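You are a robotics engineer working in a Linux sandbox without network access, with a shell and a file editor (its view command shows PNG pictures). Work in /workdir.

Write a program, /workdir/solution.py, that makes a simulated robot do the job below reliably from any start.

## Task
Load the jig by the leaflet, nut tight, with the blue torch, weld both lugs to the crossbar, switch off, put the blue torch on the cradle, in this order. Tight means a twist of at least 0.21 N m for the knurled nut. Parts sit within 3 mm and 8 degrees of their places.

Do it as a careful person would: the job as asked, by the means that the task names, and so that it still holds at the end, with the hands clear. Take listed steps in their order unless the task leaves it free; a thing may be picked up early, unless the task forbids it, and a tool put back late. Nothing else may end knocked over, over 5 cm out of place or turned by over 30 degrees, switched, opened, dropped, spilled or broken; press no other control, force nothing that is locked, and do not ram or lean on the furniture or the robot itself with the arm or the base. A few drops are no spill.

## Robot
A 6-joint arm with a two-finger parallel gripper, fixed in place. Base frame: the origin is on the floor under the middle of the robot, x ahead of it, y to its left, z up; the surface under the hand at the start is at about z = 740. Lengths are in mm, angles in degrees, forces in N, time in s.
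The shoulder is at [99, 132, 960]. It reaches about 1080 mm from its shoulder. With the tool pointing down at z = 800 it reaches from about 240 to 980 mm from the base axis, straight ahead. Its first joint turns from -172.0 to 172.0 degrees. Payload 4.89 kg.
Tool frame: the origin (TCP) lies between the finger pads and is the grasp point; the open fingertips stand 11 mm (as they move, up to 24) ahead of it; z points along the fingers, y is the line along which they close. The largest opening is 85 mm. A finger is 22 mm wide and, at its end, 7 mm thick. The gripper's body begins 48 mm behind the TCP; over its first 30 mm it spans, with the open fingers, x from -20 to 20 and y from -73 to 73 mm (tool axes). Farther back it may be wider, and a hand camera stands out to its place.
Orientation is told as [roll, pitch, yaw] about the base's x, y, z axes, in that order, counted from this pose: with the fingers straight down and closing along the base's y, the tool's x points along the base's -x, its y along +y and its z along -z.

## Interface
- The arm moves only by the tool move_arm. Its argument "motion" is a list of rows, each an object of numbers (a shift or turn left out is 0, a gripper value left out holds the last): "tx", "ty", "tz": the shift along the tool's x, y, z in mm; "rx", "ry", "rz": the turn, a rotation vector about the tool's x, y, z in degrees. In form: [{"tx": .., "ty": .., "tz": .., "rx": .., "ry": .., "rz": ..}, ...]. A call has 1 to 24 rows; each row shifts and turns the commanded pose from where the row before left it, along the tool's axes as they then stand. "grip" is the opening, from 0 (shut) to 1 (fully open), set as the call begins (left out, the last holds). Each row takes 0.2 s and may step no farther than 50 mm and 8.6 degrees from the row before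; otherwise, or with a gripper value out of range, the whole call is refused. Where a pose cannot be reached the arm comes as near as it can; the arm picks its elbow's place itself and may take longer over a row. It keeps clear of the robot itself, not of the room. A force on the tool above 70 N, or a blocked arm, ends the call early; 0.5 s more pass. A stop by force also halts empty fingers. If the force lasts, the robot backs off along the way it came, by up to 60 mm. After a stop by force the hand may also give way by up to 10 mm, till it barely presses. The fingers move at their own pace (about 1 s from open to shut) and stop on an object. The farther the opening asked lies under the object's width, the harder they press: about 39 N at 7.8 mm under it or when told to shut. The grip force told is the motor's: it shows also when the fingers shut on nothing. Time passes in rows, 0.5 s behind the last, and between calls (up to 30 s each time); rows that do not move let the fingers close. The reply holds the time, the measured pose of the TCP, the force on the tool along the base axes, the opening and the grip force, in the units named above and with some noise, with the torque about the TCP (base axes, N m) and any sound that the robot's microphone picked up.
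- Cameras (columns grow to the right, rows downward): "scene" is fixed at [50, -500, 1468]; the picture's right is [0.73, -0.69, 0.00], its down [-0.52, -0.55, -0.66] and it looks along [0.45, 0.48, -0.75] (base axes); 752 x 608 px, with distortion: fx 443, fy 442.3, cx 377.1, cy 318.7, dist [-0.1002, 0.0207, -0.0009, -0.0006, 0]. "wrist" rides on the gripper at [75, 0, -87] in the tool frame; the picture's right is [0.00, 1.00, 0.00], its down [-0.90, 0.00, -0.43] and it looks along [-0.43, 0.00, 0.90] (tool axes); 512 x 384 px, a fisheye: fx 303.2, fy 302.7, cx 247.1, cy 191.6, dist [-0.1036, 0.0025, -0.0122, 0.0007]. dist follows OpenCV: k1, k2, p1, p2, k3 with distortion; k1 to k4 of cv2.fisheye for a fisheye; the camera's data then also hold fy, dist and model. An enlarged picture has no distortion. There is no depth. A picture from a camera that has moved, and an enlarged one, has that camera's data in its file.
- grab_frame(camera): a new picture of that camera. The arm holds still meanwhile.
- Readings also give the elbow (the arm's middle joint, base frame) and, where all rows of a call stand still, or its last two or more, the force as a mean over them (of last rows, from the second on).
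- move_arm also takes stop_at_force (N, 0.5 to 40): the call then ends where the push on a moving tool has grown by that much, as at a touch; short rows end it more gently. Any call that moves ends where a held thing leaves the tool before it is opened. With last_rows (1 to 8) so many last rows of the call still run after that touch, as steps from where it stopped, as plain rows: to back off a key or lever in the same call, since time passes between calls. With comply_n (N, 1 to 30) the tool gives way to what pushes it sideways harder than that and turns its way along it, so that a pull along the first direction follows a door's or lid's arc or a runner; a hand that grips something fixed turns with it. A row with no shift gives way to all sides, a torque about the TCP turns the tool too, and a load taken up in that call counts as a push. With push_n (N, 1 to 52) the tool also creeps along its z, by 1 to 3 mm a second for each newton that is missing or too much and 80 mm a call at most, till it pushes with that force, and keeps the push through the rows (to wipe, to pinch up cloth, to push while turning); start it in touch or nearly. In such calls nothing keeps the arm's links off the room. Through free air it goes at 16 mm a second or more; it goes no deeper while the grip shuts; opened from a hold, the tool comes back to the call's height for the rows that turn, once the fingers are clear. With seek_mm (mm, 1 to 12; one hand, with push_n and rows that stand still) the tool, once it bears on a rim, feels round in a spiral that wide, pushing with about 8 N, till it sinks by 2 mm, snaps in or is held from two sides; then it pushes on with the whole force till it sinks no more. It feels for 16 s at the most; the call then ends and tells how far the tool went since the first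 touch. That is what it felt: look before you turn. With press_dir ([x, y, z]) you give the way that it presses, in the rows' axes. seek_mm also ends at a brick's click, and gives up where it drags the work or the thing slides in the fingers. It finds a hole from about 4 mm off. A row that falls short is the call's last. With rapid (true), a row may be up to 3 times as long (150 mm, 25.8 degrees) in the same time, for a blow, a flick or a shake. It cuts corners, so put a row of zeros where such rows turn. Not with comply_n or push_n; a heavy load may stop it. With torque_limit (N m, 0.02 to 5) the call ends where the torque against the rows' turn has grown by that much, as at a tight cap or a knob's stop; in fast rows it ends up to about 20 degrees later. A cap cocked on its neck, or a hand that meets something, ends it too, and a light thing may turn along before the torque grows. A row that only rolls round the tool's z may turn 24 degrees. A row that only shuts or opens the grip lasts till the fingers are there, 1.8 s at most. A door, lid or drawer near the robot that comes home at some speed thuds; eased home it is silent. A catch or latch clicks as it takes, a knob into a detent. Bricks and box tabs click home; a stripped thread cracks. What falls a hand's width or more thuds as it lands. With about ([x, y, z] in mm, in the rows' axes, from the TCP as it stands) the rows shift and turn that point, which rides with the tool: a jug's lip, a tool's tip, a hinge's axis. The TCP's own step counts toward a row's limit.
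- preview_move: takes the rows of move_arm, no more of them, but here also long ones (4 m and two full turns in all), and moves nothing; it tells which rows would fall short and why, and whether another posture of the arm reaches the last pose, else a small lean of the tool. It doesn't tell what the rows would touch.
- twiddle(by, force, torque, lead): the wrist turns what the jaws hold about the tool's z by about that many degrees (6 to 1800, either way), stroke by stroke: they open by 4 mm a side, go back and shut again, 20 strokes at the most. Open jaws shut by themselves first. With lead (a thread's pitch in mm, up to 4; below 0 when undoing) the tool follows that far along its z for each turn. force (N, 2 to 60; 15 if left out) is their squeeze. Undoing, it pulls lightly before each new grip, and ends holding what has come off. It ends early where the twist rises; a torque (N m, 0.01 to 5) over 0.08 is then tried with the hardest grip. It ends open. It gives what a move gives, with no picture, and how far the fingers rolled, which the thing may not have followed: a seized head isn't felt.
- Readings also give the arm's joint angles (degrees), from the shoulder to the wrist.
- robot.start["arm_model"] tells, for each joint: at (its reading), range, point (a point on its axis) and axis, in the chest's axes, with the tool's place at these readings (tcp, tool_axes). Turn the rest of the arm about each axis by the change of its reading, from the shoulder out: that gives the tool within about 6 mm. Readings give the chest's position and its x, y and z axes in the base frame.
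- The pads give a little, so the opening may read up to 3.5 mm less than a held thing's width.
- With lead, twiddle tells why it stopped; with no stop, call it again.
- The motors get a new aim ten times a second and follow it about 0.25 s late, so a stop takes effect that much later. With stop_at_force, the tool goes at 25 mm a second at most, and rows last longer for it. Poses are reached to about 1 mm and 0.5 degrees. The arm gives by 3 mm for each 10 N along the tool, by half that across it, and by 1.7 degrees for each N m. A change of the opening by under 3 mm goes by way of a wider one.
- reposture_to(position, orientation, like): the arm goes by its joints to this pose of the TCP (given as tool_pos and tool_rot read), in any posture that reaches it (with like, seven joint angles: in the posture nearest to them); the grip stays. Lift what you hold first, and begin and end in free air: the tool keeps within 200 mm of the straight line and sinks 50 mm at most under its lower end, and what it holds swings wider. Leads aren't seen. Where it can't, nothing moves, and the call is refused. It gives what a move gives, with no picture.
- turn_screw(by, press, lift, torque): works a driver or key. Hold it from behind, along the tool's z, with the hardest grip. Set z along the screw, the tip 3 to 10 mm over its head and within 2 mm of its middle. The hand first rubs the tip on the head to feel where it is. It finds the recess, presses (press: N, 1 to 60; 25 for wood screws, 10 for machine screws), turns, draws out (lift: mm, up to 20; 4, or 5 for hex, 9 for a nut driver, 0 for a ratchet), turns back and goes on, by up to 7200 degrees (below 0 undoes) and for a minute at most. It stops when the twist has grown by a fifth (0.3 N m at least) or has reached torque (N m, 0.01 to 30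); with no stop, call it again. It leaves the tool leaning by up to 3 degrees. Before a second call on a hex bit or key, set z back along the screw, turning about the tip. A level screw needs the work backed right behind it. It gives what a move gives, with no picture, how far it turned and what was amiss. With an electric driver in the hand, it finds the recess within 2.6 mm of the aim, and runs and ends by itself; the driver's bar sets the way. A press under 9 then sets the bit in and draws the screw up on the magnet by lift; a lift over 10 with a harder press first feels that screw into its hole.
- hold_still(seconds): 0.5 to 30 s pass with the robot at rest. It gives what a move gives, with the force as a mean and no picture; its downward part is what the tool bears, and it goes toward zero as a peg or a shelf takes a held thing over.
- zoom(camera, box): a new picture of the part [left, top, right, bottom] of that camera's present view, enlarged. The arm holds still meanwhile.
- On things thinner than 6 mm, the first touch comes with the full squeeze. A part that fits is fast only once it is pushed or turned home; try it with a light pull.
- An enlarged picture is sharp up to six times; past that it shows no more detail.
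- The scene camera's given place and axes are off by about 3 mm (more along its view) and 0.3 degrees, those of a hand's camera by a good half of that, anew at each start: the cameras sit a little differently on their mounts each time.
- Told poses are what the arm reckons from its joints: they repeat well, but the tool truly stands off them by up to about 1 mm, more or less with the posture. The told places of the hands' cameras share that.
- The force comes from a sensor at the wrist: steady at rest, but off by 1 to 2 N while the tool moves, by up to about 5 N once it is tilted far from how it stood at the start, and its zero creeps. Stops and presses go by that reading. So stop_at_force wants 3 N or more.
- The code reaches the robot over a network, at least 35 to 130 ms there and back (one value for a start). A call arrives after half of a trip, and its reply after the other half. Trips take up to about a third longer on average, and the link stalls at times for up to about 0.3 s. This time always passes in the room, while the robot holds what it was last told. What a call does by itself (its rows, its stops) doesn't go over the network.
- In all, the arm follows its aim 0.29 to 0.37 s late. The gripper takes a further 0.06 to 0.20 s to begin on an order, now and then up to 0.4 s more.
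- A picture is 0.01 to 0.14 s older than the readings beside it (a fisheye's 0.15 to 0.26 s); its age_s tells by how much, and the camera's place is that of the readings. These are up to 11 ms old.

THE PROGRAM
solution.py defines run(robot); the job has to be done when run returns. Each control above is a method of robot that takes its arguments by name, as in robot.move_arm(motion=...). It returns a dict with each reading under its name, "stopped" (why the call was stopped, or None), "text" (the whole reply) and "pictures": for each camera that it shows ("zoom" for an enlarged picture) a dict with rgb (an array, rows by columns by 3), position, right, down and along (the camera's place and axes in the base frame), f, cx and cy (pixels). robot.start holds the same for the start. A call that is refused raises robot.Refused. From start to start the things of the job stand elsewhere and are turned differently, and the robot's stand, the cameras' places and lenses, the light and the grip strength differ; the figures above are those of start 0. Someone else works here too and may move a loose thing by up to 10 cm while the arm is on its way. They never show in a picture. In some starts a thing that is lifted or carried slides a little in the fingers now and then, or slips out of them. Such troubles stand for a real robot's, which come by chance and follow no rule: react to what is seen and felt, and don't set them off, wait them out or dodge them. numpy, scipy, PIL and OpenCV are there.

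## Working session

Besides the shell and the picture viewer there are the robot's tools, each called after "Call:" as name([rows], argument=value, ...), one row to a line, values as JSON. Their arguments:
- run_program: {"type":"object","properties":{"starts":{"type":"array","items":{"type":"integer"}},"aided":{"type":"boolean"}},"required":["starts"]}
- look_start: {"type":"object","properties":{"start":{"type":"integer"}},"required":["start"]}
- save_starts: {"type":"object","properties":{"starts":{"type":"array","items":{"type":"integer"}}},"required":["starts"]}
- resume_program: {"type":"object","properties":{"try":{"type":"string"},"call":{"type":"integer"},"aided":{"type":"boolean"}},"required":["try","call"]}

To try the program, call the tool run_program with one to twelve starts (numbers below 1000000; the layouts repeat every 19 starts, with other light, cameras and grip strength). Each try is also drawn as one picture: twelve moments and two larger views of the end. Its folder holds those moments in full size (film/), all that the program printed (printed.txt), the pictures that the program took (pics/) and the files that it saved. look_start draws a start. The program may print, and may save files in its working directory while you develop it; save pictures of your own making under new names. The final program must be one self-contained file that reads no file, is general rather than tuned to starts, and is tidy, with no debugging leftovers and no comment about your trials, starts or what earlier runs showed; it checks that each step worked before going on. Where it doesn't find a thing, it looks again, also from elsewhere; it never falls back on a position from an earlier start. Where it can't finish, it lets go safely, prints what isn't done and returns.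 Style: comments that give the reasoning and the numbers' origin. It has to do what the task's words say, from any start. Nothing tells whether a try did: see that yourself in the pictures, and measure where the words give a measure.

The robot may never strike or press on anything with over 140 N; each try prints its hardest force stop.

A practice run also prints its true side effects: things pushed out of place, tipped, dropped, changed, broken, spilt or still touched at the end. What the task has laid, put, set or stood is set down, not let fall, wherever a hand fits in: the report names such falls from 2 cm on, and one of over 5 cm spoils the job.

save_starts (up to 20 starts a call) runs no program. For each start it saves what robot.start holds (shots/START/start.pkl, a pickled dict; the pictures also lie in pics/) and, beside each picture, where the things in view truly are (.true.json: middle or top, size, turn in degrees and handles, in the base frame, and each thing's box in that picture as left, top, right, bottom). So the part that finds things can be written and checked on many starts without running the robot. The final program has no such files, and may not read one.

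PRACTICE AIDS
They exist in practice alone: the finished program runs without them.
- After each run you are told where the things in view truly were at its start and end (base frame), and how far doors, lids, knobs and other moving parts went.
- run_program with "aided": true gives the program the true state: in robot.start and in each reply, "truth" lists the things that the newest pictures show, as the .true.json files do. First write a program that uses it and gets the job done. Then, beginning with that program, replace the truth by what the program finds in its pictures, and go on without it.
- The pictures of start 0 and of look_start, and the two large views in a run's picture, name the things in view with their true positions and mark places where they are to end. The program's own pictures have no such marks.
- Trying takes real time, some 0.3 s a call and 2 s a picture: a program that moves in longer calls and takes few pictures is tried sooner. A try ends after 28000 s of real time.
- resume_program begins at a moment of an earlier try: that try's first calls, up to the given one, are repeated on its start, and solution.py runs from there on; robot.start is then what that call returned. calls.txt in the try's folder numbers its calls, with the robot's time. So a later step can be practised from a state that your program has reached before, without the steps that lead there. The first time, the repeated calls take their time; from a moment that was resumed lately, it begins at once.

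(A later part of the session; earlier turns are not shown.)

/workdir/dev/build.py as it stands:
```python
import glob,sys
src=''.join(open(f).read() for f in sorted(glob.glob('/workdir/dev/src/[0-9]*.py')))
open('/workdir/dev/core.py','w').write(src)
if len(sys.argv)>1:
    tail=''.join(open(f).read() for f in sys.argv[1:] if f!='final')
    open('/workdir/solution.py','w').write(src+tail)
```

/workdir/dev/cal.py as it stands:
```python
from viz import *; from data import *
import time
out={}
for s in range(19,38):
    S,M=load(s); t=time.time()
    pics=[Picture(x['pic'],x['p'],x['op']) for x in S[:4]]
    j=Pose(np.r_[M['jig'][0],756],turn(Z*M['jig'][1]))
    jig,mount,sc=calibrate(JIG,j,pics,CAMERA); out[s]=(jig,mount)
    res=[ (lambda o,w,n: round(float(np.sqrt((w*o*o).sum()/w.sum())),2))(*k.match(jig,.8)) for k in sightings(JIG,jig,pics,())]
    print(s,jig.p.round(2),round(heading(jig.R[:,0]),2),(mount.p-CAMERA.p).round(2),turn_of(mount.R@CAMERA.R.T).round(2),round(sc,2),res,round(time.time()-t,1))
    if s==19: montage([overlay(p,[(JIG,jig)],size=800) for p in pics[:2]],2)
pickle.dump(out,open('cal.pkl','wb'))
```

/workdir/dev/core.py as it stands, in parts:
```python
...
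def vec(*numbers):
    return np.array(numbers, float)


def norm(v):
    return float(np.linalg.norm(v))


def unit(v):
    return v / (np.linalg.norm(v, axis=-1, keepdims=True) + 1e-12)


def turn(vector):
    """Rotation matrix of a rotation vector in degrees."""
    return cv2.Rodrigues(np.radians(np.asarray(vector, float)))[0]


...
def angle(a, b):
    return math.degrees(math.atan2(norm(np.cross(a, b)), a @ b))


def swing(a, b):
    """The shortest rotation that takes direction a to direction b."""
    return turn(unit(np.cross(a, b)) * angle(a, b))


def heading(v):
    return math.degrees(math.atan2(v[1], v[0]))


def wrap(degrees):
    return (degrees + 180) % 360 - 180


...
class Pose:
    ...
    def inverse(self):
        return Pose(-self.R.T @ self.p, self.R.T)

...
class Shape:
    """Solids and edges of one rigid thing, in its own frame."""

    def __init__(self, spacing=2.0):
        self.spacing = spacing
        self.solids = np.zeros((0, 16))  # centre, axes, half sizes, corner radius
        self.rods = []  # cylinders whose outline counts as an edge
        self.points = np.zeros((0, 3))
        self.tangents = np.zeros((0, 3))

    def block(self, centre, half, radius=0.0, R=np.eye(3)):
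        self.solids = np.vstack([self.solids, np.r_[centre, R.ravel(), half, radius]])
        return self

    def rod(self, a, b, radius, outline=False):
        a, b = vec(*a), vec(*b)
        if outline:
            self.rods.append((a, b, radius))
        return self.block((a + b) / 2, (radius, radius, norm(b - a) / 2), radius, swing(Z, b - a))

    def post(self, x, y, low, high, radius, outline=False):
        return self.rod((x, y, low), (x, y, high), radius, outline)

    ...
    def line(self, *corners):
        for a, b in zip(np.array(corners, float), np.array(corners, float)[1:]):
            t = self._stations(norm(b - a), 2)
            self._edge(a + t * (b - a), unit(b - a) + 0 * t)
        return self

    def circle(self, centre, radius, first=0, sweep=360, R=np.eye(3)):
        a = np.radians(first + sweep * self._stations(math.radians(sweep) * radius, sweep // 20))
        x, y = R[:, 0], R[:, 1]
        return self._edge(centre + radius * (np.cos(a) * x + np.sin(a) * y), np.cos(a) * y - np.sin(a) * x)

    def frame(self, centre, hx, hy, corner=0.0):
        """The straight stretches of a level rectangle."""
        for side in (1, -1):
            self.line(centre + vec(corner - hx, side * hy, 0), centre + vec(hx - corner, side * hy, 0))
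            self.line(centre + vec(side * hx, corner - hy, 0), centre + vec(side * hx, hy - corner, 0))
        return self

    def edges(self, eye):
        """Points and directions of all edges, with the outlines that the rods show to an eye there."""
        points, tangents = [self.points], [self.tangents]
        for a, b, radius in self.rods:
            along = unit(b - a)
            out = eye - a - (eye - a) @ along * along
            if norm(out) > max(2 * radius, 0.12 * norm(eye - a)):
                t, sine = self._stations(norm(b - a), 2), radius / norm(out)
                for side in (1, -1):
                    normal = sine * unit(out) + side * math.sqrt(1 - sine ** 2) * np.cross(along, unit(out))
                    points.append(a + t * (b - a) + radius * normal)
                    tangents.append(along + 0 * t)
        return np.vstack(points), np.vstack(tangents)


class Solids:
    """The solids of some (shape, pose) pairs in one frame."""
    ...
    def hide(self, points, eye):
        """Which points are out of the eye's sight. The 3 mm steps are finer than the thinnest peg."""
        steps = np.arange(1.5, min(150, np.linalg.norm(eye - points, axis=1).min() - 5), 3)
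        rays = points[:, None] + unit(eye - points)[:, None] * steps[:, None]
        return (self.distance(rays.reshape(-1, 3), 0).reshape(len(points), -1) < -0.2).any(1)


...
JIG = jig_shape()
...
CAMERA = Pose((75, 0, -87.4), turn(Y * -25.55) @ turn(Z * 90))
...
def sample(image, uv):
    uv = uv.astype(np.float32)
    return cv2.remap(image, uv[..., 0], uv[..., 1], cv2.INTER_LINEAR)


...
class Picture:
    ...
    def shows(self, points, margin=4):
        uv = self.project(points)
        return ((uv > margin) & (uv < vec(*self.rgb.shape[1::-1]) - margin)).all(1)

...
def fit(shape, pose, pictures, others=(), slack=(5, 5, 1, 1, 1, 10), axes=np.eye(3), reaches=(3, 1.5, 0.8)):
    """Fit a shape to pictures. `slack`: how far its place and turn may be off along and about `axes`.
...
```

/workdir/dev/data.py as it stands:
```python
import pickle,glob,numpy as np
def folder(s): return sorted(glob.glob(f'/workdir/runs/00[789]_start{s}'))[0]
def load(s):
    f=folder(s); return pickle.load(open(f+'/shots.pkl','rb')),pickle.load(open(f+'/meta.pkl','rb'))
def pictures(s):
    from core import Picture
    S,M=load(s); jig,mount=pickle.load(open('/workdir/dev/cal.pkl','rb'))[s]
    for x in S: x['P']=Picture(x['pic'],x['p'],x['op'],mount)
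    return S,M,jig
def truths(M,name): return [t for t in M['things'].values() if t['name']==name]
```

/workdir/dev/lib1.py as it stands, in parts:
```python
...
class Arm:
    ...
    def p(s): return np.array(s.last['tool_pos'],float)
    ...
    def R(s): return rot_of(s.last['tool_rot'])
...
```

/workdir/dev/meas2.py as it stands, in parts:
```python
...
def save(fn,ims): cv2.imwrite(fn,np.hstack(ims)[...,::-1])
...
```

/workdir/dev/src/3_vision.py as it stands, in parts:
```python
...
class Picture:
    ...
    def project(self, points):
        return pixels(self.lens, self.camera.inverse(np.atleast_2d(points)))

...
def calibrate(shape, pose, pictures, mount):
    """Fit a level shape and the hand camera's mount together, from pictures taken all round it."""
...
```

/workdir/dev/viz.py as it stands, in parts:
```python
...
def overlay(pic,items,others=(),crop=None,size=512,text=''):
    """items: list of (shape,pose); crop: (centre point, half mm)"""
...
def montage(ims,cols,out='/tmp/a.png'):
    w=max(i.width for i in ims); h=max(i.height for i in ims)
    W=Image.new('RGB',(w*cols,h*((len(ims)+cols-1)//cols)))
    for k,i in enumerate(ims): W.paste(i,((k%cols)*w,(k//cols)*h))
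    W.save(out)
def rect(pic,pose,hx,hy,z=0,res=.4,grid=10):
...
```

View /tmp/a.png

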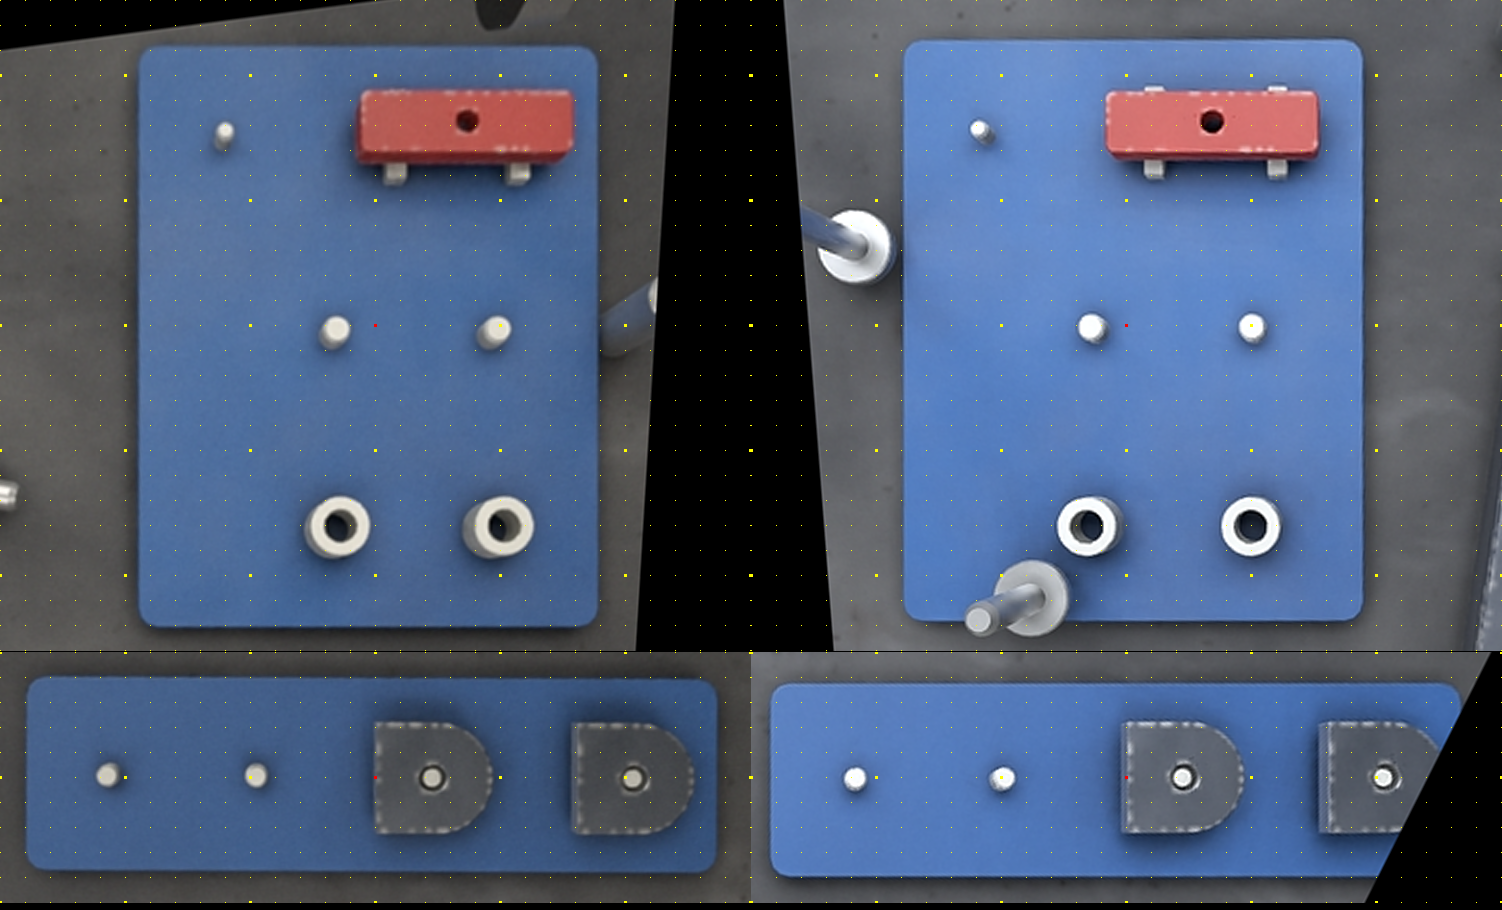

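```bash
cd /workdir/dev; cat > /tmp/t3.py <<'E'
import sys; sys.path.insert(0,'/workdir/dev')
from viz import *; from data import *
ims=[]
for s in (24,29,32,36):
    S,M,jig=pictures(s); p=Picture(M['start']['pictures']['scene'])
    im=Image.fromarray(p.rgb); d=ImageDraw.Draw(im)
    def box(P,lo,hi,col):
        c=np.array(list(itertools.product(*zip(lo,hi)))); uv=p.project(P(c))
        for i in range(8):
            for j in range(i):
                if (c[i]!=c[j]).sum()==1: d.line([*uv[i],*uv[j]],fill=col)
    box(jig,(385,-520,-16),(700,-200,330),'red')
    for t in truths(M,'leaflet'): box(Pose(t['centre'],turn(Z*t['yaw'])),-vec(*t['size'])/2,vec(*t['size'])/2,'lime')
    ims.append(im)
montage(ims,2)
for s in range(19,38):
    S,M=load(s); jig,_=pickle.load(open('/workdir/dev/cal.pkl','rb'))[s]
    print(s,[(jig.inverse(t['centre']).round(),round(wrap(t['yaw']-heading(jig.R[:,0]))),t['size']) for t in truths(M,'leaflet')],[(jig.inverse(t['centre']).round()) for t in truths(M,'blue torch')],[jig.inverse(t['corners']).round()[:,:2].tolist() for t in truths(M,'blue torch lead')][:s%4==0])
E
python3 /tmp/t3.py
```

```text
19 [(array([394., 113., 117.]), -109, [420.0, 193.0, 265.0])] [array([ 211., -303.,   51.])] []
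20 [(array([356., 147., 116.]), -94, [420.0, 193.0, 265.0])] [array([ 211., -304.,   50.])] [[[211.0, -428.0], [140.0, -621.0], [267.0, -664.0], [405.0, -424.0]]]
21 [(array([386.,  45., 117.]), -77, [420.0, 193.0, 265.0])] [array([ 210., -303.,   51.])] []
22 [(array([410.,  43., 117.]), -77, [420.0, 193.0, 265.0])] [array([ 209., -304.,   51.])] []
23 [(array([422.,  51., 116.]), -72, [420.0, 193.0, 265.0])] [array([ 211., -303.,   50.])] []
24 [(array([384., 133., 116.]), -105, [420.0, 193.0, 265.0])] [array([ 211., -304.,   50.])] [[[212.0, -428.0], [141.0, -621.0], [268.0, -663.0], [406.0, -424.0]]]
25 [(array([434.,  76., 117.]), -76, [420.0, 193.0, 265.0])] [array([ 210., -302.,   51.])] []
26 [(array([456.,  61., 117.]), -96, [420.0, 193.0, 265.0])] [array([ 208., -304.,   51.])] []
27 [(array([421.,  85., 118.]), -73, [420.0, 193.0, 265.0])] [array([ 209., -306.,   52.])] []
28 [(array([398.,  75., 117.]), -75, [420.0, 193.0, 265.0])] [array([ 208., -304.,   51.])] [[[208.0, -428.0], [135.0, -621.0], [262.0, -664.0], [401.0, -426.0]]]
29 [(array([336., 149., 118.]), -92, [420.0, 193.0, 265.0])] [array([ 211., -303.,   52.])] []
30 [(array([450.,  95., 117.]), -97, [420.0, 193.0, 265.0])] [array([ 210., -303.,   51.])] []
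31 [(array([395., 157., 117.]), -104, [420.0, 193.0, 265.0])] [array([ 210., -304.,   51.])] []
32 [(array([370., 165., 117.]), -102, [420.0, 193.0, 265.0])] [array([ 211., -303.,   51.])] [[[211.0, -428.0], [138.0, -621.0], [266.0, -663.0], [405.0, -425.0]]]
33 [(array([337., 174., 117.]), -84, [420.0, 193.0, 265.0])] [array([ 209., -303.,   51.])] []
34 [(array([356., 172., 116.]), -77, [420.0, 193.0, 265.0])] [array([ 210., -304.,   50.])] []
35 [(array([356., 189., 117.]), -83, [420.0, 193.0, 265.0])] [array([ 211., -303.,   51.])] []
36 [(array([355., 154., 117.]), -82, [420.0, 193.0, 265.0])] [array([ 210., -304.,   51.])] [[[210.0, -428.0], [137.0, -621.0], [265.0, -664.0], [404.0, -425.0]]]
37 [(array([399., 102., 116.]), -87, [420.0, 193.0, 265.0])] [array([ 209., -303.,   50.])] []
```

View /tmp/a.png

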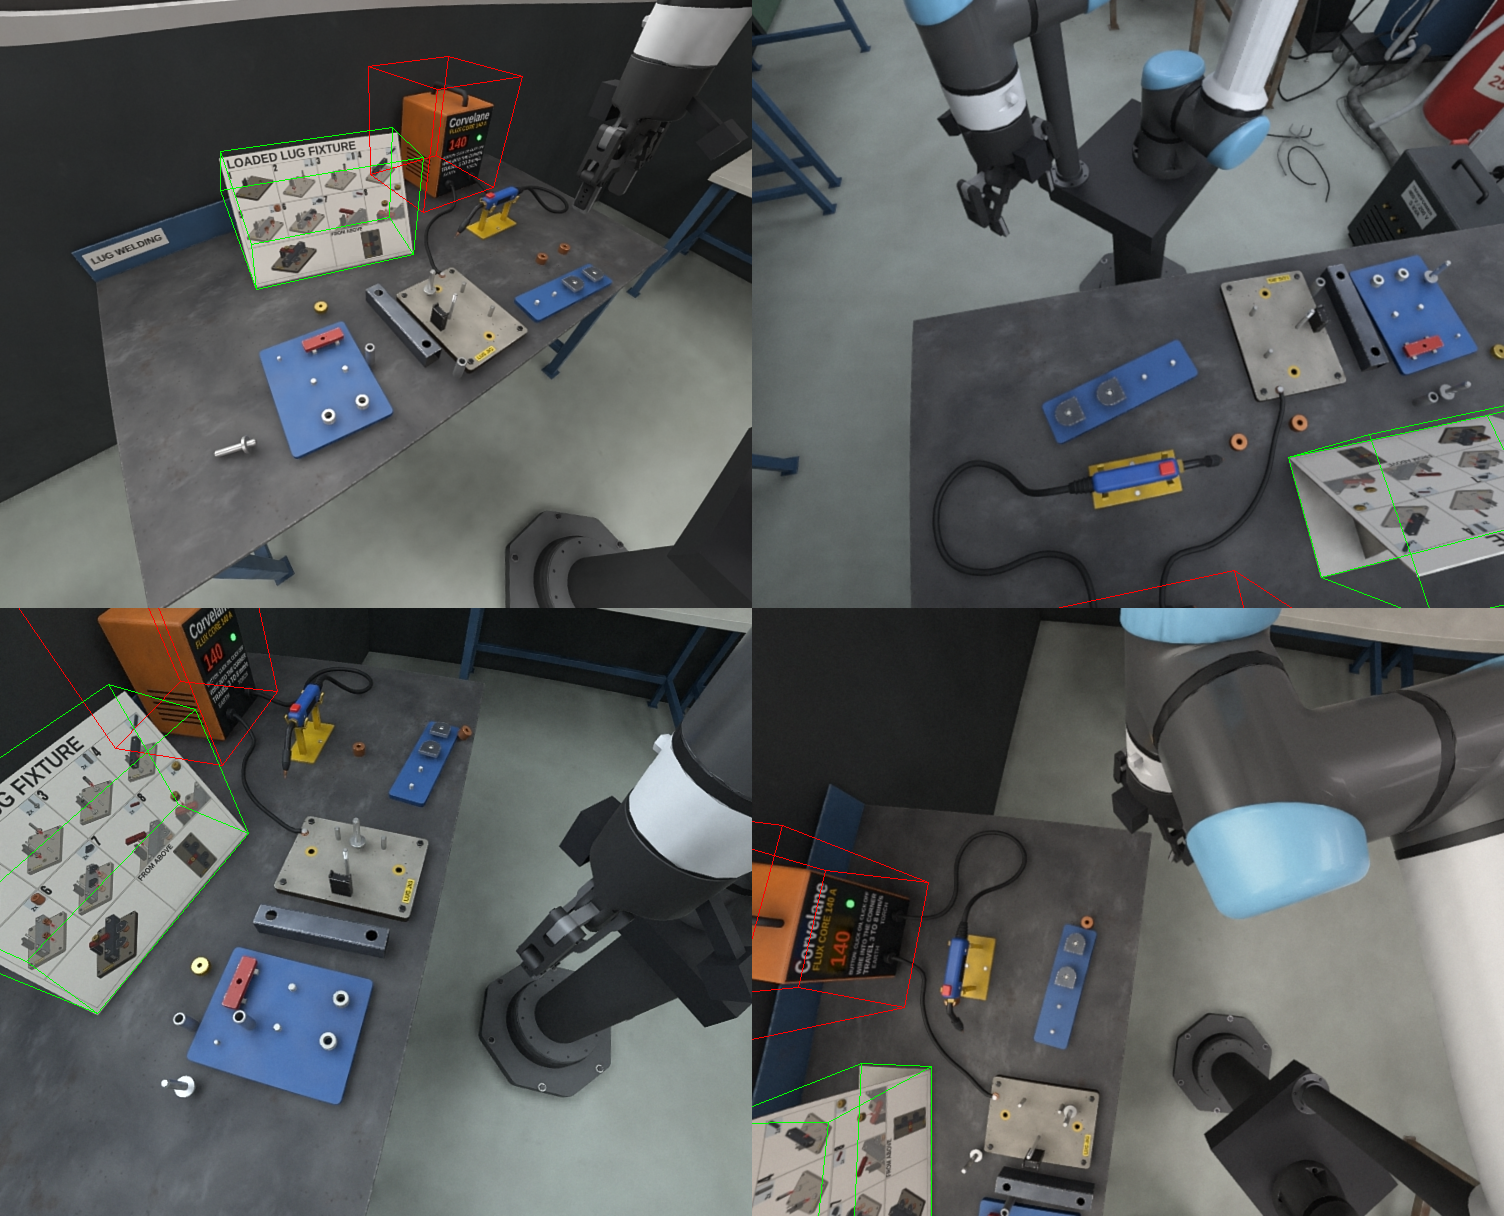

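```bash
cd /workdir/dev; cat > /tmp/t4.py <<'E'
import sys; sys.path.insert(0,'/workdir/dev')
from viz import *; from data import *
import glob
for f in sorted(glob.glob('/workdir/runs/00[2-6]_start4/shots.pkl')):
    S=pickle.load(open(f,'rb')); print(f[14:24],[(i,s['tag'],np.round(s['p']).astype(int).tolist()) if '006' in f else (i,s['tag']) for i,s in enumerate(S)])
S=pickle.load(open('/workdir/runs/006_start4/shots.pkl','rb'))
montage([Image.fromarray(s['pic']['rgb']).resize((384,384)) for s in S[:12]],4)
E
python3 /tmp/t4.py
```

```text
003_start4 [(0, 'jig'), (1, 'jig'), (2, 'jig'), (3, 'jigside'), (4, 'jigside'), (5, 'jigside'), (6, 'pin'), (7, 'bar'), (8, 'board'), (9, 'strap'), (10, 'strap'), (11, 'bush'), (12, 'nut'), (13, 'spacer'), (14, 'lugb'), (15, 'lug'), (16, 'lug'), (17, 'torch'), (18, 'torch'), (19, 'tip')]
004_start4 [(0, 'pin1 before'), (1, 'pin1 hand'), (2, 'pin1 over'), (3, 'pin2 before'), (4, 'pin2 hand'), (5, 'pin2 over'), (6, 'bush1 before'), (7, 'bush1 hand'), (8, 'bush1 over'), (9, 'bush2 before'), (10, 'bush2 hand'), (11, 'bush2 over'), (12, 'bar before'), (13, 'bar hand'), (14, 'bar over'), (15, 'sp1 before'), (16, 'sp1 hand'), (17, 'sp1 over'), (18, 'sp2 before'), (19, 'sp2 hand'), (20, 'sp2 over'), (21, 'lug1 before'), (22, 'lug1 hand'), (23, 'lug1 over'), (24, 'lug2 before'), (25, 'lug2 hand'), (26, 'lug2 over'), (27, 'strap before'), (28, 'strap hand'), (29, 'strap over'), (30, 'nut before'), (31, 'nut hand'), (32, 'nut over'), (33, 'end')]
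005_start4 [(0, 'sp1 before'), (1, 'sp1 hand'), (2, 'sp1 over'), (3, 'lug1 before'), (4, 'lug1 hand'), (5, 'lug1 over'), (6, 'lug2 before'), (7, 'lug2 hand'), (8, 'lug2 over'), (9, 'strap before'), (10, 'strap hand'), (11, 'strap over'), (12, 'nut before'), (13, 'nut hand'), (14, 'nut over'), (15, 'nut tw'), (16, 'nut tw'), (17, 'nut tw'), (18, 'end')]
006_start4 [(0, 'before', [467, -750, 896]), (1, 'gripped', [466, -749, 844]), (2, 'lifted', [466, -749, 915]), (3, 'ready', [461, -551, 891]), (4, 'welded', [430, -519, 891]), (5, 'ready', [398, -488, 891]), (6, 'welded', [366, -457, 891]), (7, 'back', [466, -750, 866]), (8, 'end', [541, -377, 909]), (9, 'end', [541, -377, 909]), (10, 'end', [541, -377, 909])]
```

View /tmp/a.png

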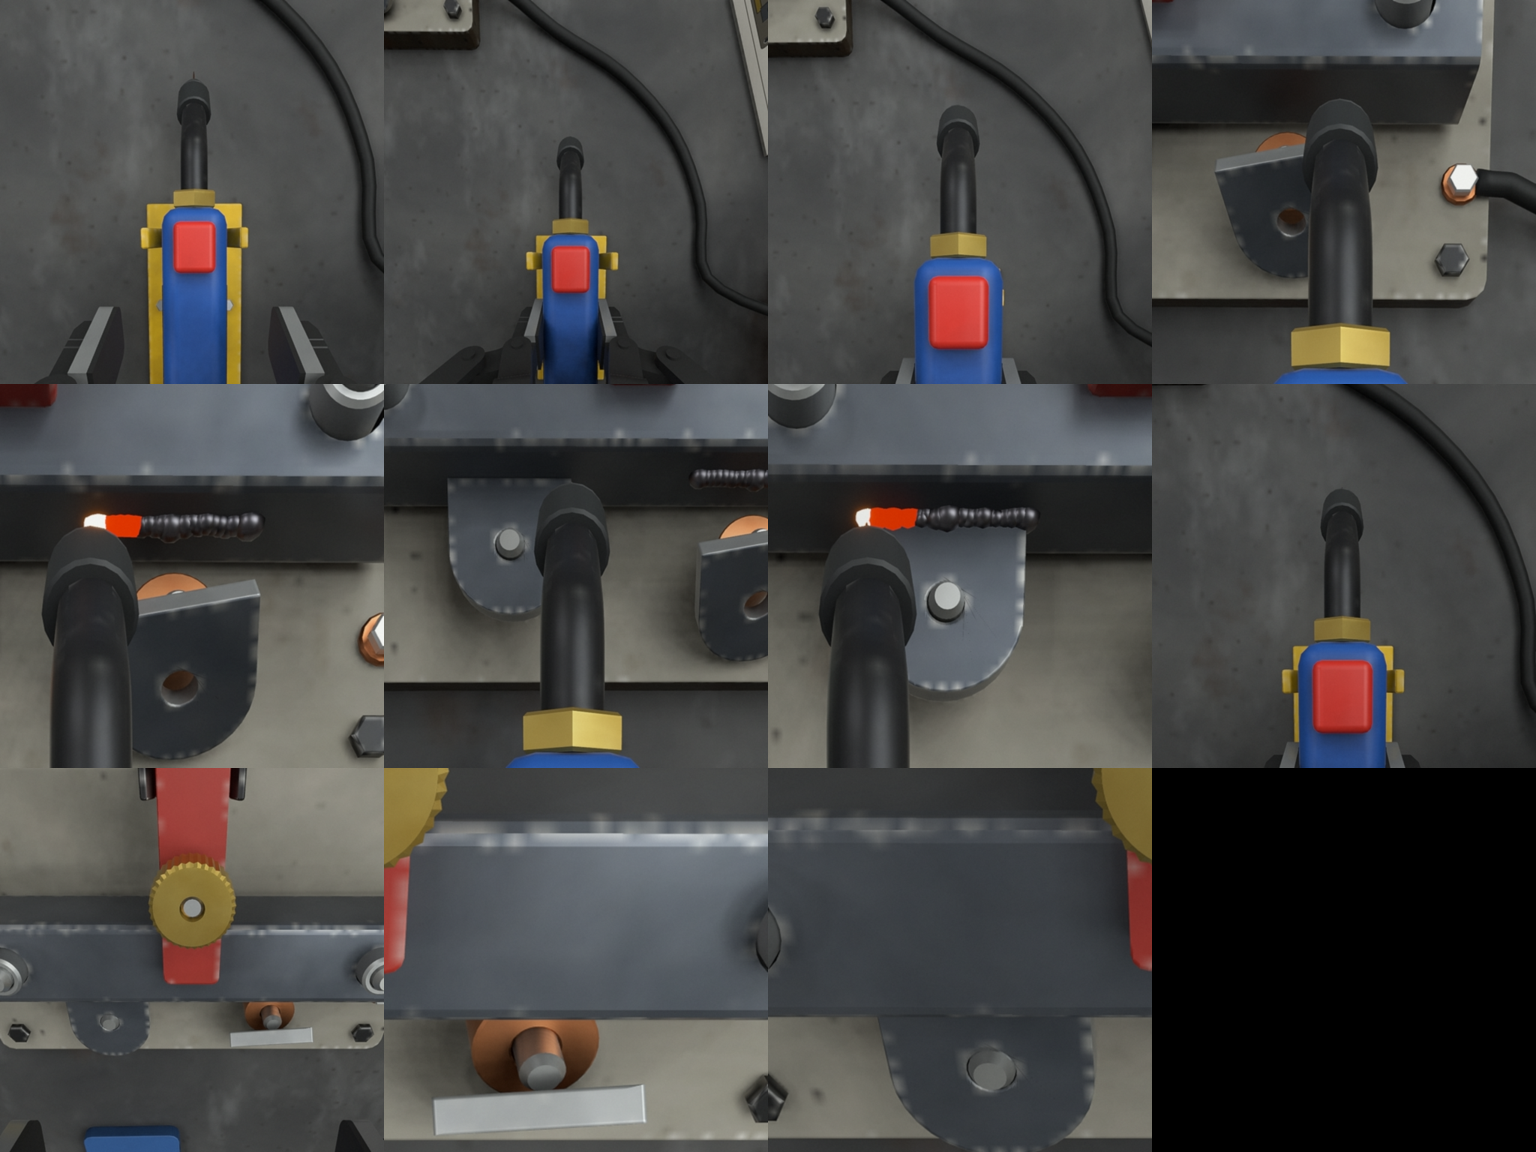

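```bash
cd /workdir/dev; cat >> data.py <<'E'
def old(run):
    from core import Picture,Pose,turn,Z,JIG,CAMERA,calibrate
    S=pickle.load(open('/workdir/runs/003_start4/shots.pkl','rb'))
    pics=[Picture(x['pic'],x['p']) for x in S[:6]]
    jig,mount,sc=calibrate(JIG,Pose((544.5,-374.6,756),turn(Z*-45)),pics,CAMERA)
    S=pickle.load(open(f'/workdir/runs/{run}_start4/shots.pkl','rb'))
    for x in S: x['P']=Picture(x['pic'],x['p'],x.get('op',85),mount)
    return S,jig
E
cat > /tmp/t4.py <<'E'
import sys; sys.path.insert(0,'/workdir/dev')
from viz import *; from data import *
S,jig=old('003'); print(jig.p,heading(jig.R[:,0]))
T=jig@Pose((210,-330,79),turn(Z*90))
ims=[]
for i in (17,18,19): print(T.inverse(S[i]['P'].camera.p).round())
side=T@Pose((50,0,-30),turn(X*90))
ims=[rect(S[17]['P'],T@Pose((50,0,0)),130,45,16,.2),rect(S[18]['P'],side,130,65,0,.2),rect(S[19]['P'],T@Pose((150,0,-50),turn(X*90)),60,45,0,.2)]
W=Image.new('RGB',(1301,1560)); y=0
for i in ims: W.paste(i,(0,y)); y+=i.height
W.paste(rect(S[17]['P'],T,85,45,-92,.25),(610,1110))
W.save('/tmp/a.png')
E
python3 /tmp/t4.py
```

```text
[ 544.85080911 -374.40647386  755.90670121] -44.825273166464754
[ 26.  87. 285.]
[ 25. 280. 134.]
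[121. 204.  70.]
```

View /tmp/a.png

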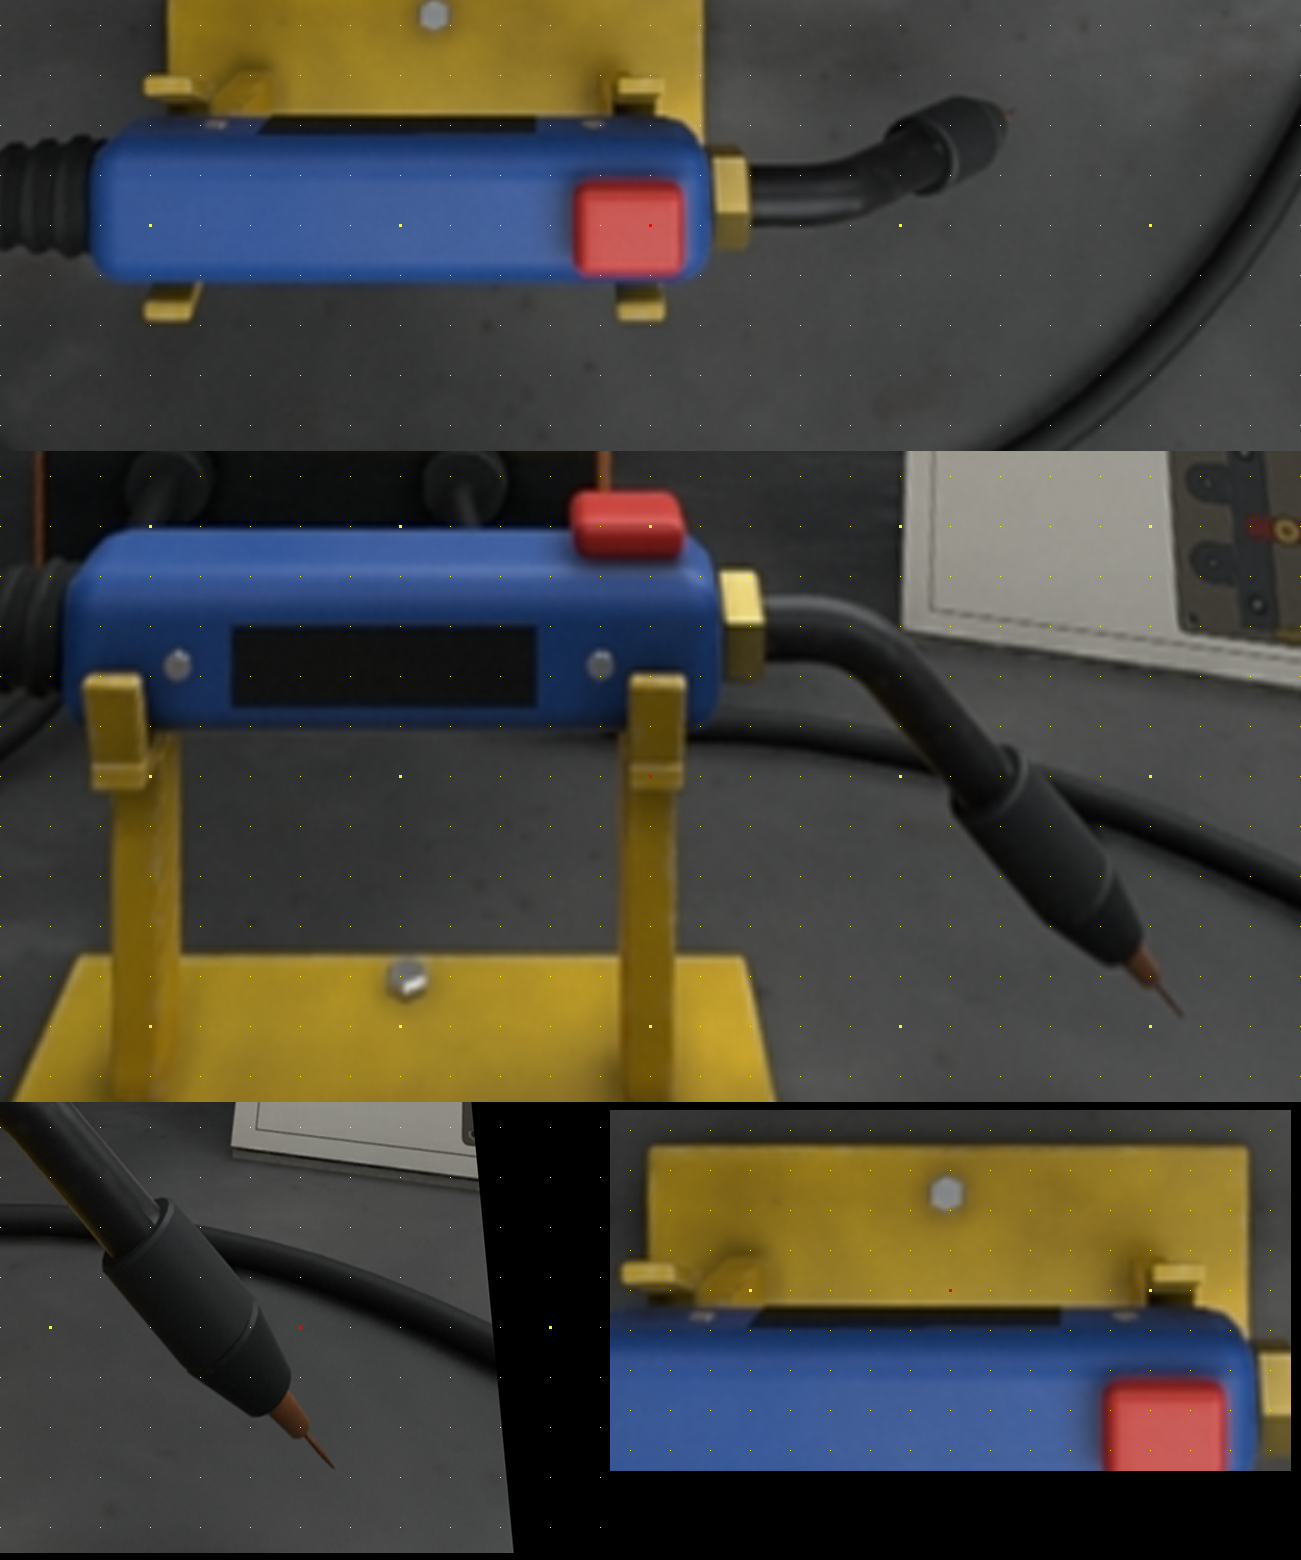

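```bash
cd /workdir/dev/src; python3 - <<'E'
p='1_geometry.py'; s=open(p).read()
s=s.replace('''    def __init__(self, spacing=2.0):
        self.spacing = spacing
''','''    def __init__(self, name="", spacing=2.0):
        self.name, self.spacing = name, spacing
        self.spots = []  # points on the surface with the colour that they show
''')
s=s.replace('''    def edges(self, eye):''','''    def paint(self, colour, points):
        self.spots += [(colour, vec(*point)) for point in points]
        return self

    @property
    def radius(self):
        return float(np.linalg.norm(self.points, axis=1).max())

    def edges(self, eye):''')
open(p,'w').write(s)
E
cat > 2_shapes.py <<'E'


# ---------------------------------------------------------------- the hand

def fingertip(opening):
    """How far the fingertips stand ahead of the TCP: the fingers swing on links 57.5 long."""
    return math.sqrt(57.5 ** 2 - (opening / 2 - 5.7) ** 2) - 33


def hand_shape(opening):
    half, tip = opening / 2, fingertip(opening)
    hand = Shape().block((0, 0, -63), (20, 40, 15))
    for side in (1, -1):
        hand.block((0, side * (half + 3.5), tip - 5), (11, 3.5, 5))
        hand.block((0, side * (half + 6.5), tip - 27.5), (11, 6.5, 17.5))
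        hand.block((0, side * (half + 17), tip - 58.5), (14, 17, 16.5))
        hand.block((0, side * (half + 10), tip - 58.5), (19.5, 10, 14))
    return hand


# ---------------------------------------------------------------- the things

def ring(radius, z, count=8):
    return [turn(Z * 360 * k / count) @ vec(radius, 0, z) for k in range(count)]


def grid(xs, ys, zs):
    return np.array(list(itertools.product(xs, ys, zs)), float)


def jig_shape():
    """Origin on the plate between the yellow rings; x away from the label, y toward the stud."""
    jig = Shape("jig", 4).block((0, 5, -8), (125, 90, 8), 8).frame(vec(0, 5, 0), 125, 90, 12)
    for side in (1, -1):
        jig.circle(vec(85 * side, 0, 0), 11.3).circle(vec(85 * side, 0, 0), 5.9)
        jig.post(45 * side, -43.3, 0, 30, 5).post(112 * side, 80, 0, 6, 7.5).post(112 * side, -71, 0, 6, 7.5)
        jig.block((15.2 * side, 74, 50), (2.3, 7, 4))
    return jig.post(0, 38, 0, 76, 4).block((0, 74, 23), (17.5, 7, 23)).post(113, -40, 0, 10, 9)


def board_shape(name, hx, hy, pegs):
    board = Shape(name, 8).block((0, 0, -6), (hx, hy, 6), 8).frame(vec(0, 0, 0), hx, hy, 10)
    for x, y, radius, height in pegs:
        board.post(x, y, 0, height, radius)
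    return board.paint("blue", grid(np.linspace(8 - hx, hx - 8, 6), (8 - hy, hy - 8), [0]))


def pin_board_shape():
    pegs = [(-15, -80, 12, 16), (50, -80, 12, 16), (-15, 0, 5.5, 13), (50, 0, 5.5, 13), (-60, 80, 3.5, 11)]
    board = board_shape("pin board", 95, 120, pegs)
    for x in (-15, 50):
        board.circle(vec(x, -80, 16), 11.7)
    return board.block((10, 80, 3.5), (4, 18, 3.5)).block((60, 80, 3.5), (4, 18, 3.5))


def lug_board_shape():
    board = board_shape("lug board", 142.5, 40, [(x, 0, 4.7, 13) for x in (-107.5, -47.5, 22.5, 102.5)])
    for x in (-107.5, -47.5):
        board.circle(vec(x, 0, 13), 4.3)
    return board.post(22.5, 0, 0, 7, 12).post(102.5, 0, 0, 7, 12)


def leaflet_shape():
    """A card 420 wide that leans back on a strut; the origin is the middle of its lower edge."""
    up = unit(vec(0, 193, 265))
    leaflet = Shape("leaflet", 8).line(*grid((-210, 210), [0], [1]))
    for x in (-210, 210):
        leaflet.line(vec(x, 0, 0), vec(x, 0, 0) + 80 * up)
    leaflet.block(164 * up + vec(0, 2, -2), (210, 2, 164), R=swing(Z, up)).block((0, 160, 100), (210, 10, 100))
    return leaflet.paint("grey", grid(np.linspace(-200, 200, 6), [0], [0]) + 8 * up)


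WIRE_TIP = vec(157.5, 0, -78)
NOZZLE = turn(Y * 50) @ X
BUTTON = vec(46, 0, 25)


def torch_shape():
    """Origin in the middle of the handle; x toward the nozzle, z toward the button."""
    torch = Shape("torch", 4).block((0, 0, 0), (16, 15, 65), 8, turn(Y * 90))
    for _, y, z in grid([0], (-7, 7), (-8, 8)):
        torch.rods.append((vec(-54, y, z), vec(54, y, z), 8))
    torch.block(BUTTON - 5 * Z, (10.5, 9.5, 4)).frame(BUTTON - 1.5 * Z, 10.8, 9.8, 3)
    torch.rod((65, 0, 0), (73.5, 0, 0), 9).circle(vec(73.5, 0, 0), 9.5, R=turn(Y * 90))
    torch.rod((73.5, 0, 0), (85, 0, 0), 6, True).rod((85, 0, 0), (94, 0, -2), 5.5)
    for back, front, radius in ((92, 62, 6), (62, 32, 9), (16, 8, 2.3)):
        torch.rod(WIRE_TIP - back * NOZZLE, WIRE_TIP - front * NOZZLE, radius, True)
    for back in (62, 32):
        torch.circle(WIRE_TIP - back * NOZZLE, 9, R=swing(Z, NOZZLE))
    torch.rod(WIRE_TIP - 32 * NOZZLE, WIRE_TIP - 16 * NOZZLE, 6).rod((-65, 0, 0), (-105, 0, 0), 11)
    return torch.paint("blue", grid(range(-50, 30, 15), [0], [16])).paint("red", BUTTON + ring(5, 0, 4))


def cradle_shape():
    """In the frame of the torch that rests on it, with the lead's first stretch and the welder behind."""
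    cradle = Shape("cradle").block((0, 0, -93.5), (75, 36, 1.5))
    for x in (-50, 50):
        cradle.block((x, 0, -55), (6, 20, 39))
        for y in (-21.5, 21.5):
            cradle.block((x, y, -9), (5, 4.5, 8))
    return cradle.rod((-105, 0, 0), (-240, 50, -85), 12).block((-45, -350, 70), (120, 160, 165))


class Part(Shape):
    """A part to be loaded. Its origin is its middle and z its bore.

    rests: the turns from upright in which it may be found. likes: the turns that leave it looking the same.
    """

    def __init__(self, name, width, height, rests=(), likes=(), round=False, spacing=2.0):
        super().__init__(name, spacing)
        self.width, self.height, self.round = width, height, round
        self.rests = [np.eye(3)] + [turn(r) for r in rests]
        self.likes = [np.eye(3)] + [turn(r) for r in likes]


def pin_shape():
    pin = Part("pin", 12, 75, rests=[X * 99.5], round=True)
    pin.post(0, 0, -34.5, -23, 6, True).post(0, 0, -23, -17, 15).post(0, 0, -17, 33.5, 6, True).post(0, 0, 33, 37.5, 4)
    pin.circle(Z * -17, 14.5).circle(Z * -22.5, 15).circle(Z * 37.5, 4).circle(Z * -37.5, 4.3)
    return pin.paint("grey", ring(10.5, -17) + [Z * 37.5])


def bush_shape():
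    bush = Part("bush", 19, 50, rests=[X * 90], likes=[X * 180], round=True).post(0, 0, -24, 24, 9.5, True)
    for end in (25, -25):
        bush.circle(Z * end, 8.4).circle(Z * end, 6.3)
    return bush.paint("grey", ring(9.5, 0) + ring(7.5, 25))


def spacer_shape():
    spacer = Part("spacer", 28, 20, rests=[X * 30, X * 55, X * 90], likes=[X * 180], round=True)
    spacer.post(0, 0, -10, 10, 14, True)
    for end in (10, -10):
        spacer.circle(Z * end, 13.7).circle(Z * end, 5.6).paint("copper", ring(10, end))
    return spacer.paint("copper", ring(14, 3))


def nut_shape():
    nut = Part("nut", 30, 16, rests=[X * 25, X * 50, X * 90], round=True)
    nut.post(0, 0, -4, 7, 15, True).post(0, 0, -8, 8, 10).circle(Z * 8, 13.8).circle(Z * 8, 4.3).circle(Z * -4, 15)
    return nut.paint("brass", ring(9, 8) + ring(15, 2))


def lug_shape():
    """Its flat side faces -x."""
    lug = Part("lug", 44, 8, likes=[X * 180], spacing=3).post(0, 0, -4, 4, 22).block((-11.5, 0, 0), (11.5, 22, 4))
    for z in (4, -4):
        lug.line((0, 22, z), (-23, 22, z), (-23, -22, z), (0, -22, z)).circle(Z * z, 22.3, -90, 180).circle(Z * z, 5.5)
    return lug.paint("grey", ring(15, 4))


def strap_shape():
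    strap = Part("strap", 24, 10, rests=[X * 90], likes=[X * 180, Y * 180, Z * 180], spacing=3)
    strap.block((0, 0, 0), (42, 12, 5), 2)
    for z in (5, -5):
        strap.frame(Z * z, 41.7, 11.7, 3).circle(Z * z, 4.5).paint("red", grid((-32, -16, 16, 32), (-6, 6), [z]))
    return strap.paint("red", grid((-32, -16, 16, 32), (-12, 12), [0]))


def bar_shape():
    bar = Part("crossbar", 40, 40, rests=[X * 90], likes=[X * 180, Y * 180, Z * 180], spacing=6)
    bar.block((0, 0, 0), (110, 20, 20))
    for z in (20, -20):
        bar.frame(Z * z, 110, 19.6, 2).circle(vec(85, 0, z), 10.2).circle(vec(-85, 0, z), 10.2)
    return bar.paint("grey", grid((-50, 0, 50), (-20, 0, 20), (0, 20)))


JIG, PIN_BOARD, LUG_BOARD, LEAFLET = jig_shape(), pin_board_shape(), lug_board_shape(), leaflet_shape()
TORCH, CRADLE = torch_shape(), cradle_shape()
PIN, BUSH, BAR, SPACER = pin_shape(), bush_shape(), bar_shape(), spacer_shape()
LUG, STRAP, NUT = lug_shape(), strap_shape(), nut_shape()
E
cd ..; python3 build.py; python3 cal.py >/dev/null; cat >> data.py <<'E'
NAMES={'locating pin':'PIN','pivot bush':'BUSH','crossbar':'BAR','copper spacer':'SPACER','lug plate':'LUG','clamp strap':'STRAP','knurled nut':'NUT','blue pin board':'PIN_BOARD','blue lug board':'LUG_BOARD','leaflet':'LEAFLET','blue torch':'TORCH'}
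def truth_pose(t):
    from core import Pose,turn,Z
    n=NAMES[t['name']]; p=Pose(t['centre'],turn(Z*t['yaw']))
    if n=='BAR': return p@Pose(R=turn(Z*90))
    if 'BOARD' in n: return Pose(np.r_[p.p[:2],752],p.R)
    if n=='LEAFLET': q=p@Pose((0,-96.5,0)); q.p[2]=740; return q
    if n=='TORCH': return p@Pose((26.5,0,28),turn(Z*180))
    return p
E
cat > /tmp/t5.py <<'E'
import sys; sys.path.insert(0,'/workdir/dev')
from viz import *; from data import *
import core
stats={}; ims=[]
for s in range(19,38):
    S,M,jig=pictures(s); pics=[x['P'] for x in S[4:14]]
    T=[(getattr(core,NAMES[t['name']]),truth_pose(t),t) for t in M['things'].values() if t['name'] in NAMES]
    for sh,p,t in T:
        if t['tilt']>5: continue
        others=[(JIG,jig)]+[(a,b) for a,b,c in T if c is not t and c['tilt']<5]
        use=sorted([q for q in pics if q.shows(p.p)[0] or sh.radius>100],key=lambda q:norm(q.camera.p-p.p))[:4]
        q,sc=fit(sh,p,use,others,slack=(5,5,2,2,2,10))
        cols=[]
        for pic in use:
            P=q([x[1] for x in sh.spots]); k=pic.shows(P)
            if k.any():
                k[k]=~Solids(others+[(sh,q)]).hide(P[k],pic.camera.p)
                if k.any(): cols.append(sample(pic.rgb,pic.project(P[k])[None])[0])
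        hsv=cv2.cvtColor(np.vstack(cols)[None].astype(np.float32)/255,cv2.COLOR_RGB2HSV)[0]
        stats.setdefault(sh.name,[]).append(np.r_[sc,p.inverse(q.p),angle(q.axis,Z),len(use),np.median(hsv,0)])
        if s in(24,): ims.append(overlay(use[0],[(sh,q)],others,(q.p,sh.radius*1.2+5),300,'%s %.2f'%(sh.name,sc)))
np.set_printoptions(suppress=True,linewidth=150)
for k,v in stats.items():
    v=np.array(v); print(k,'mean',v.mean(0).round(2),'\n   min',v.min(0).round(2),'\n   max',v.max(0).round(2))
montage(ims,5)
E
python3 /tmp/t5.py
```

```text
crossbar mean [  0.72   0.23   0.36  -1.57   1.52   4.   219.64   0.1    0.27] 
   min [  0.66  -0.8   -0.45  -3.66   0.08   4.   200.     0.04   0.22] 
   max [  0.81   1.3    1.18   0.03   2.6    4.   270.     0.22   0.32]
pin mean [  0.79  -0.15  -0.11  -0.21   0.33   2.08 117.52   0.04   0.74] 
   min [ 0.62 -1.18 -1.18 -1.76  0.07  1.   21.18  0.01  0.53] 
   max [  1.     1.34   1.32   0.78   1.02   4.   255.     0.11   1.  ]
spacer mean [ 0.93  0.14  0.13 -0.72  0.68  2.83 23.97  0.56  0.66] 
   min [ 0.85 -1.76 -1.08 -2.27  0.04  1.   21.35  0.41  0.5 ] 
   max [ 1.    1.27  1.74  3.8   2.22  4.   34.57  0.62  1.  ]
lug mean [  0.79   0.44   0.32   0.7    0.69   2.61 219.89   0.12   0.38] 
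   min [  0.69  -1.    -0.96  -1.22   0.12   1.   210.     0.05   0.3 ] 
   max [  0.89   1.88   1.6    2.06   1.58   4.   270.     0.23   0.56]
bush mean [  0.78   0.15   0.15  -0.24   0.64   2.47 126.7    0.04   0.71] 
   min [ 0.51 -1.63 -1.1  -2.01  0.04  1.   18.75  0.    0.35] 
   max [  0.98   1.66   2.15   2.06   1.87   4.   240.     0.11   1.  ]
strap mean [ 0.82 -0.17  0.3  -0.33  1.08  3.63 21.52  0.55  0.69] 
   min [ 0.7  -1.7  -0.81 -1.59  0.2   3.    1.58  0.49  0.59] 
   max [  0.92   0.85   1.3    0.75   1.98   4.   349.91   0.59   0.8 ]
torch mean [  0.78  -0.4   -0.04   0.7    0.85   4.   220.01   0.62   0.71] 
   min [  0.7   -1.85  -2.64  -2.36   0.11   4.   218.85   0.53   0.59] 
   max [  0.86   0.65   1.05   3.31   1.81   4.   221.82   0.67   0.87]
lug board mean [  0.96  -0.01   0.15  -1.38   0.8    4.   217.24   0.53   0.55] 
   min [  0.92  -1.04  -1.36  -2.61   0.06   4.   216.     0.49   0.47] 
   max [  1.     1.25   1.12  -0.2    1.58   4.   218.66   0.59   0.69]
pin board mean [  0.97   0.13   0.32  -1.33   0.36   4.   217.05   0.5    0.63] 
   min [  0.84  -0.74  -0.38  -2.52   0.06   4.   215.63   0.43   0.56] 
   max [  1.     1.36   1.01  -0.17   0.9    4.   219.17   0.58   0.75]
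leaflet mean [ 0.93  0.3   1.42  0.57  0.76  4.   52.88  0.08  0.56] 
   min [ 0.87 -2.48 -0.89 -2.06  0.06  4.   26.4   0.02  0.49] 
   max [  1.     2.54   2.72   4.06   2.17   4.   170.     0.16   0.71]
nut mean [ 0.78  0.07  0.01  0.43  0.91  2.73 53.95  0.37  0.9 ] 
   min [ 0.7  -1.26 -1.06 -2.51  0.22  1.   44.12  0.16  0.56] 
   max [ 0.83  1.55  1.28  3.13  1.47  4.   71.66  0.54  1.  ]
```

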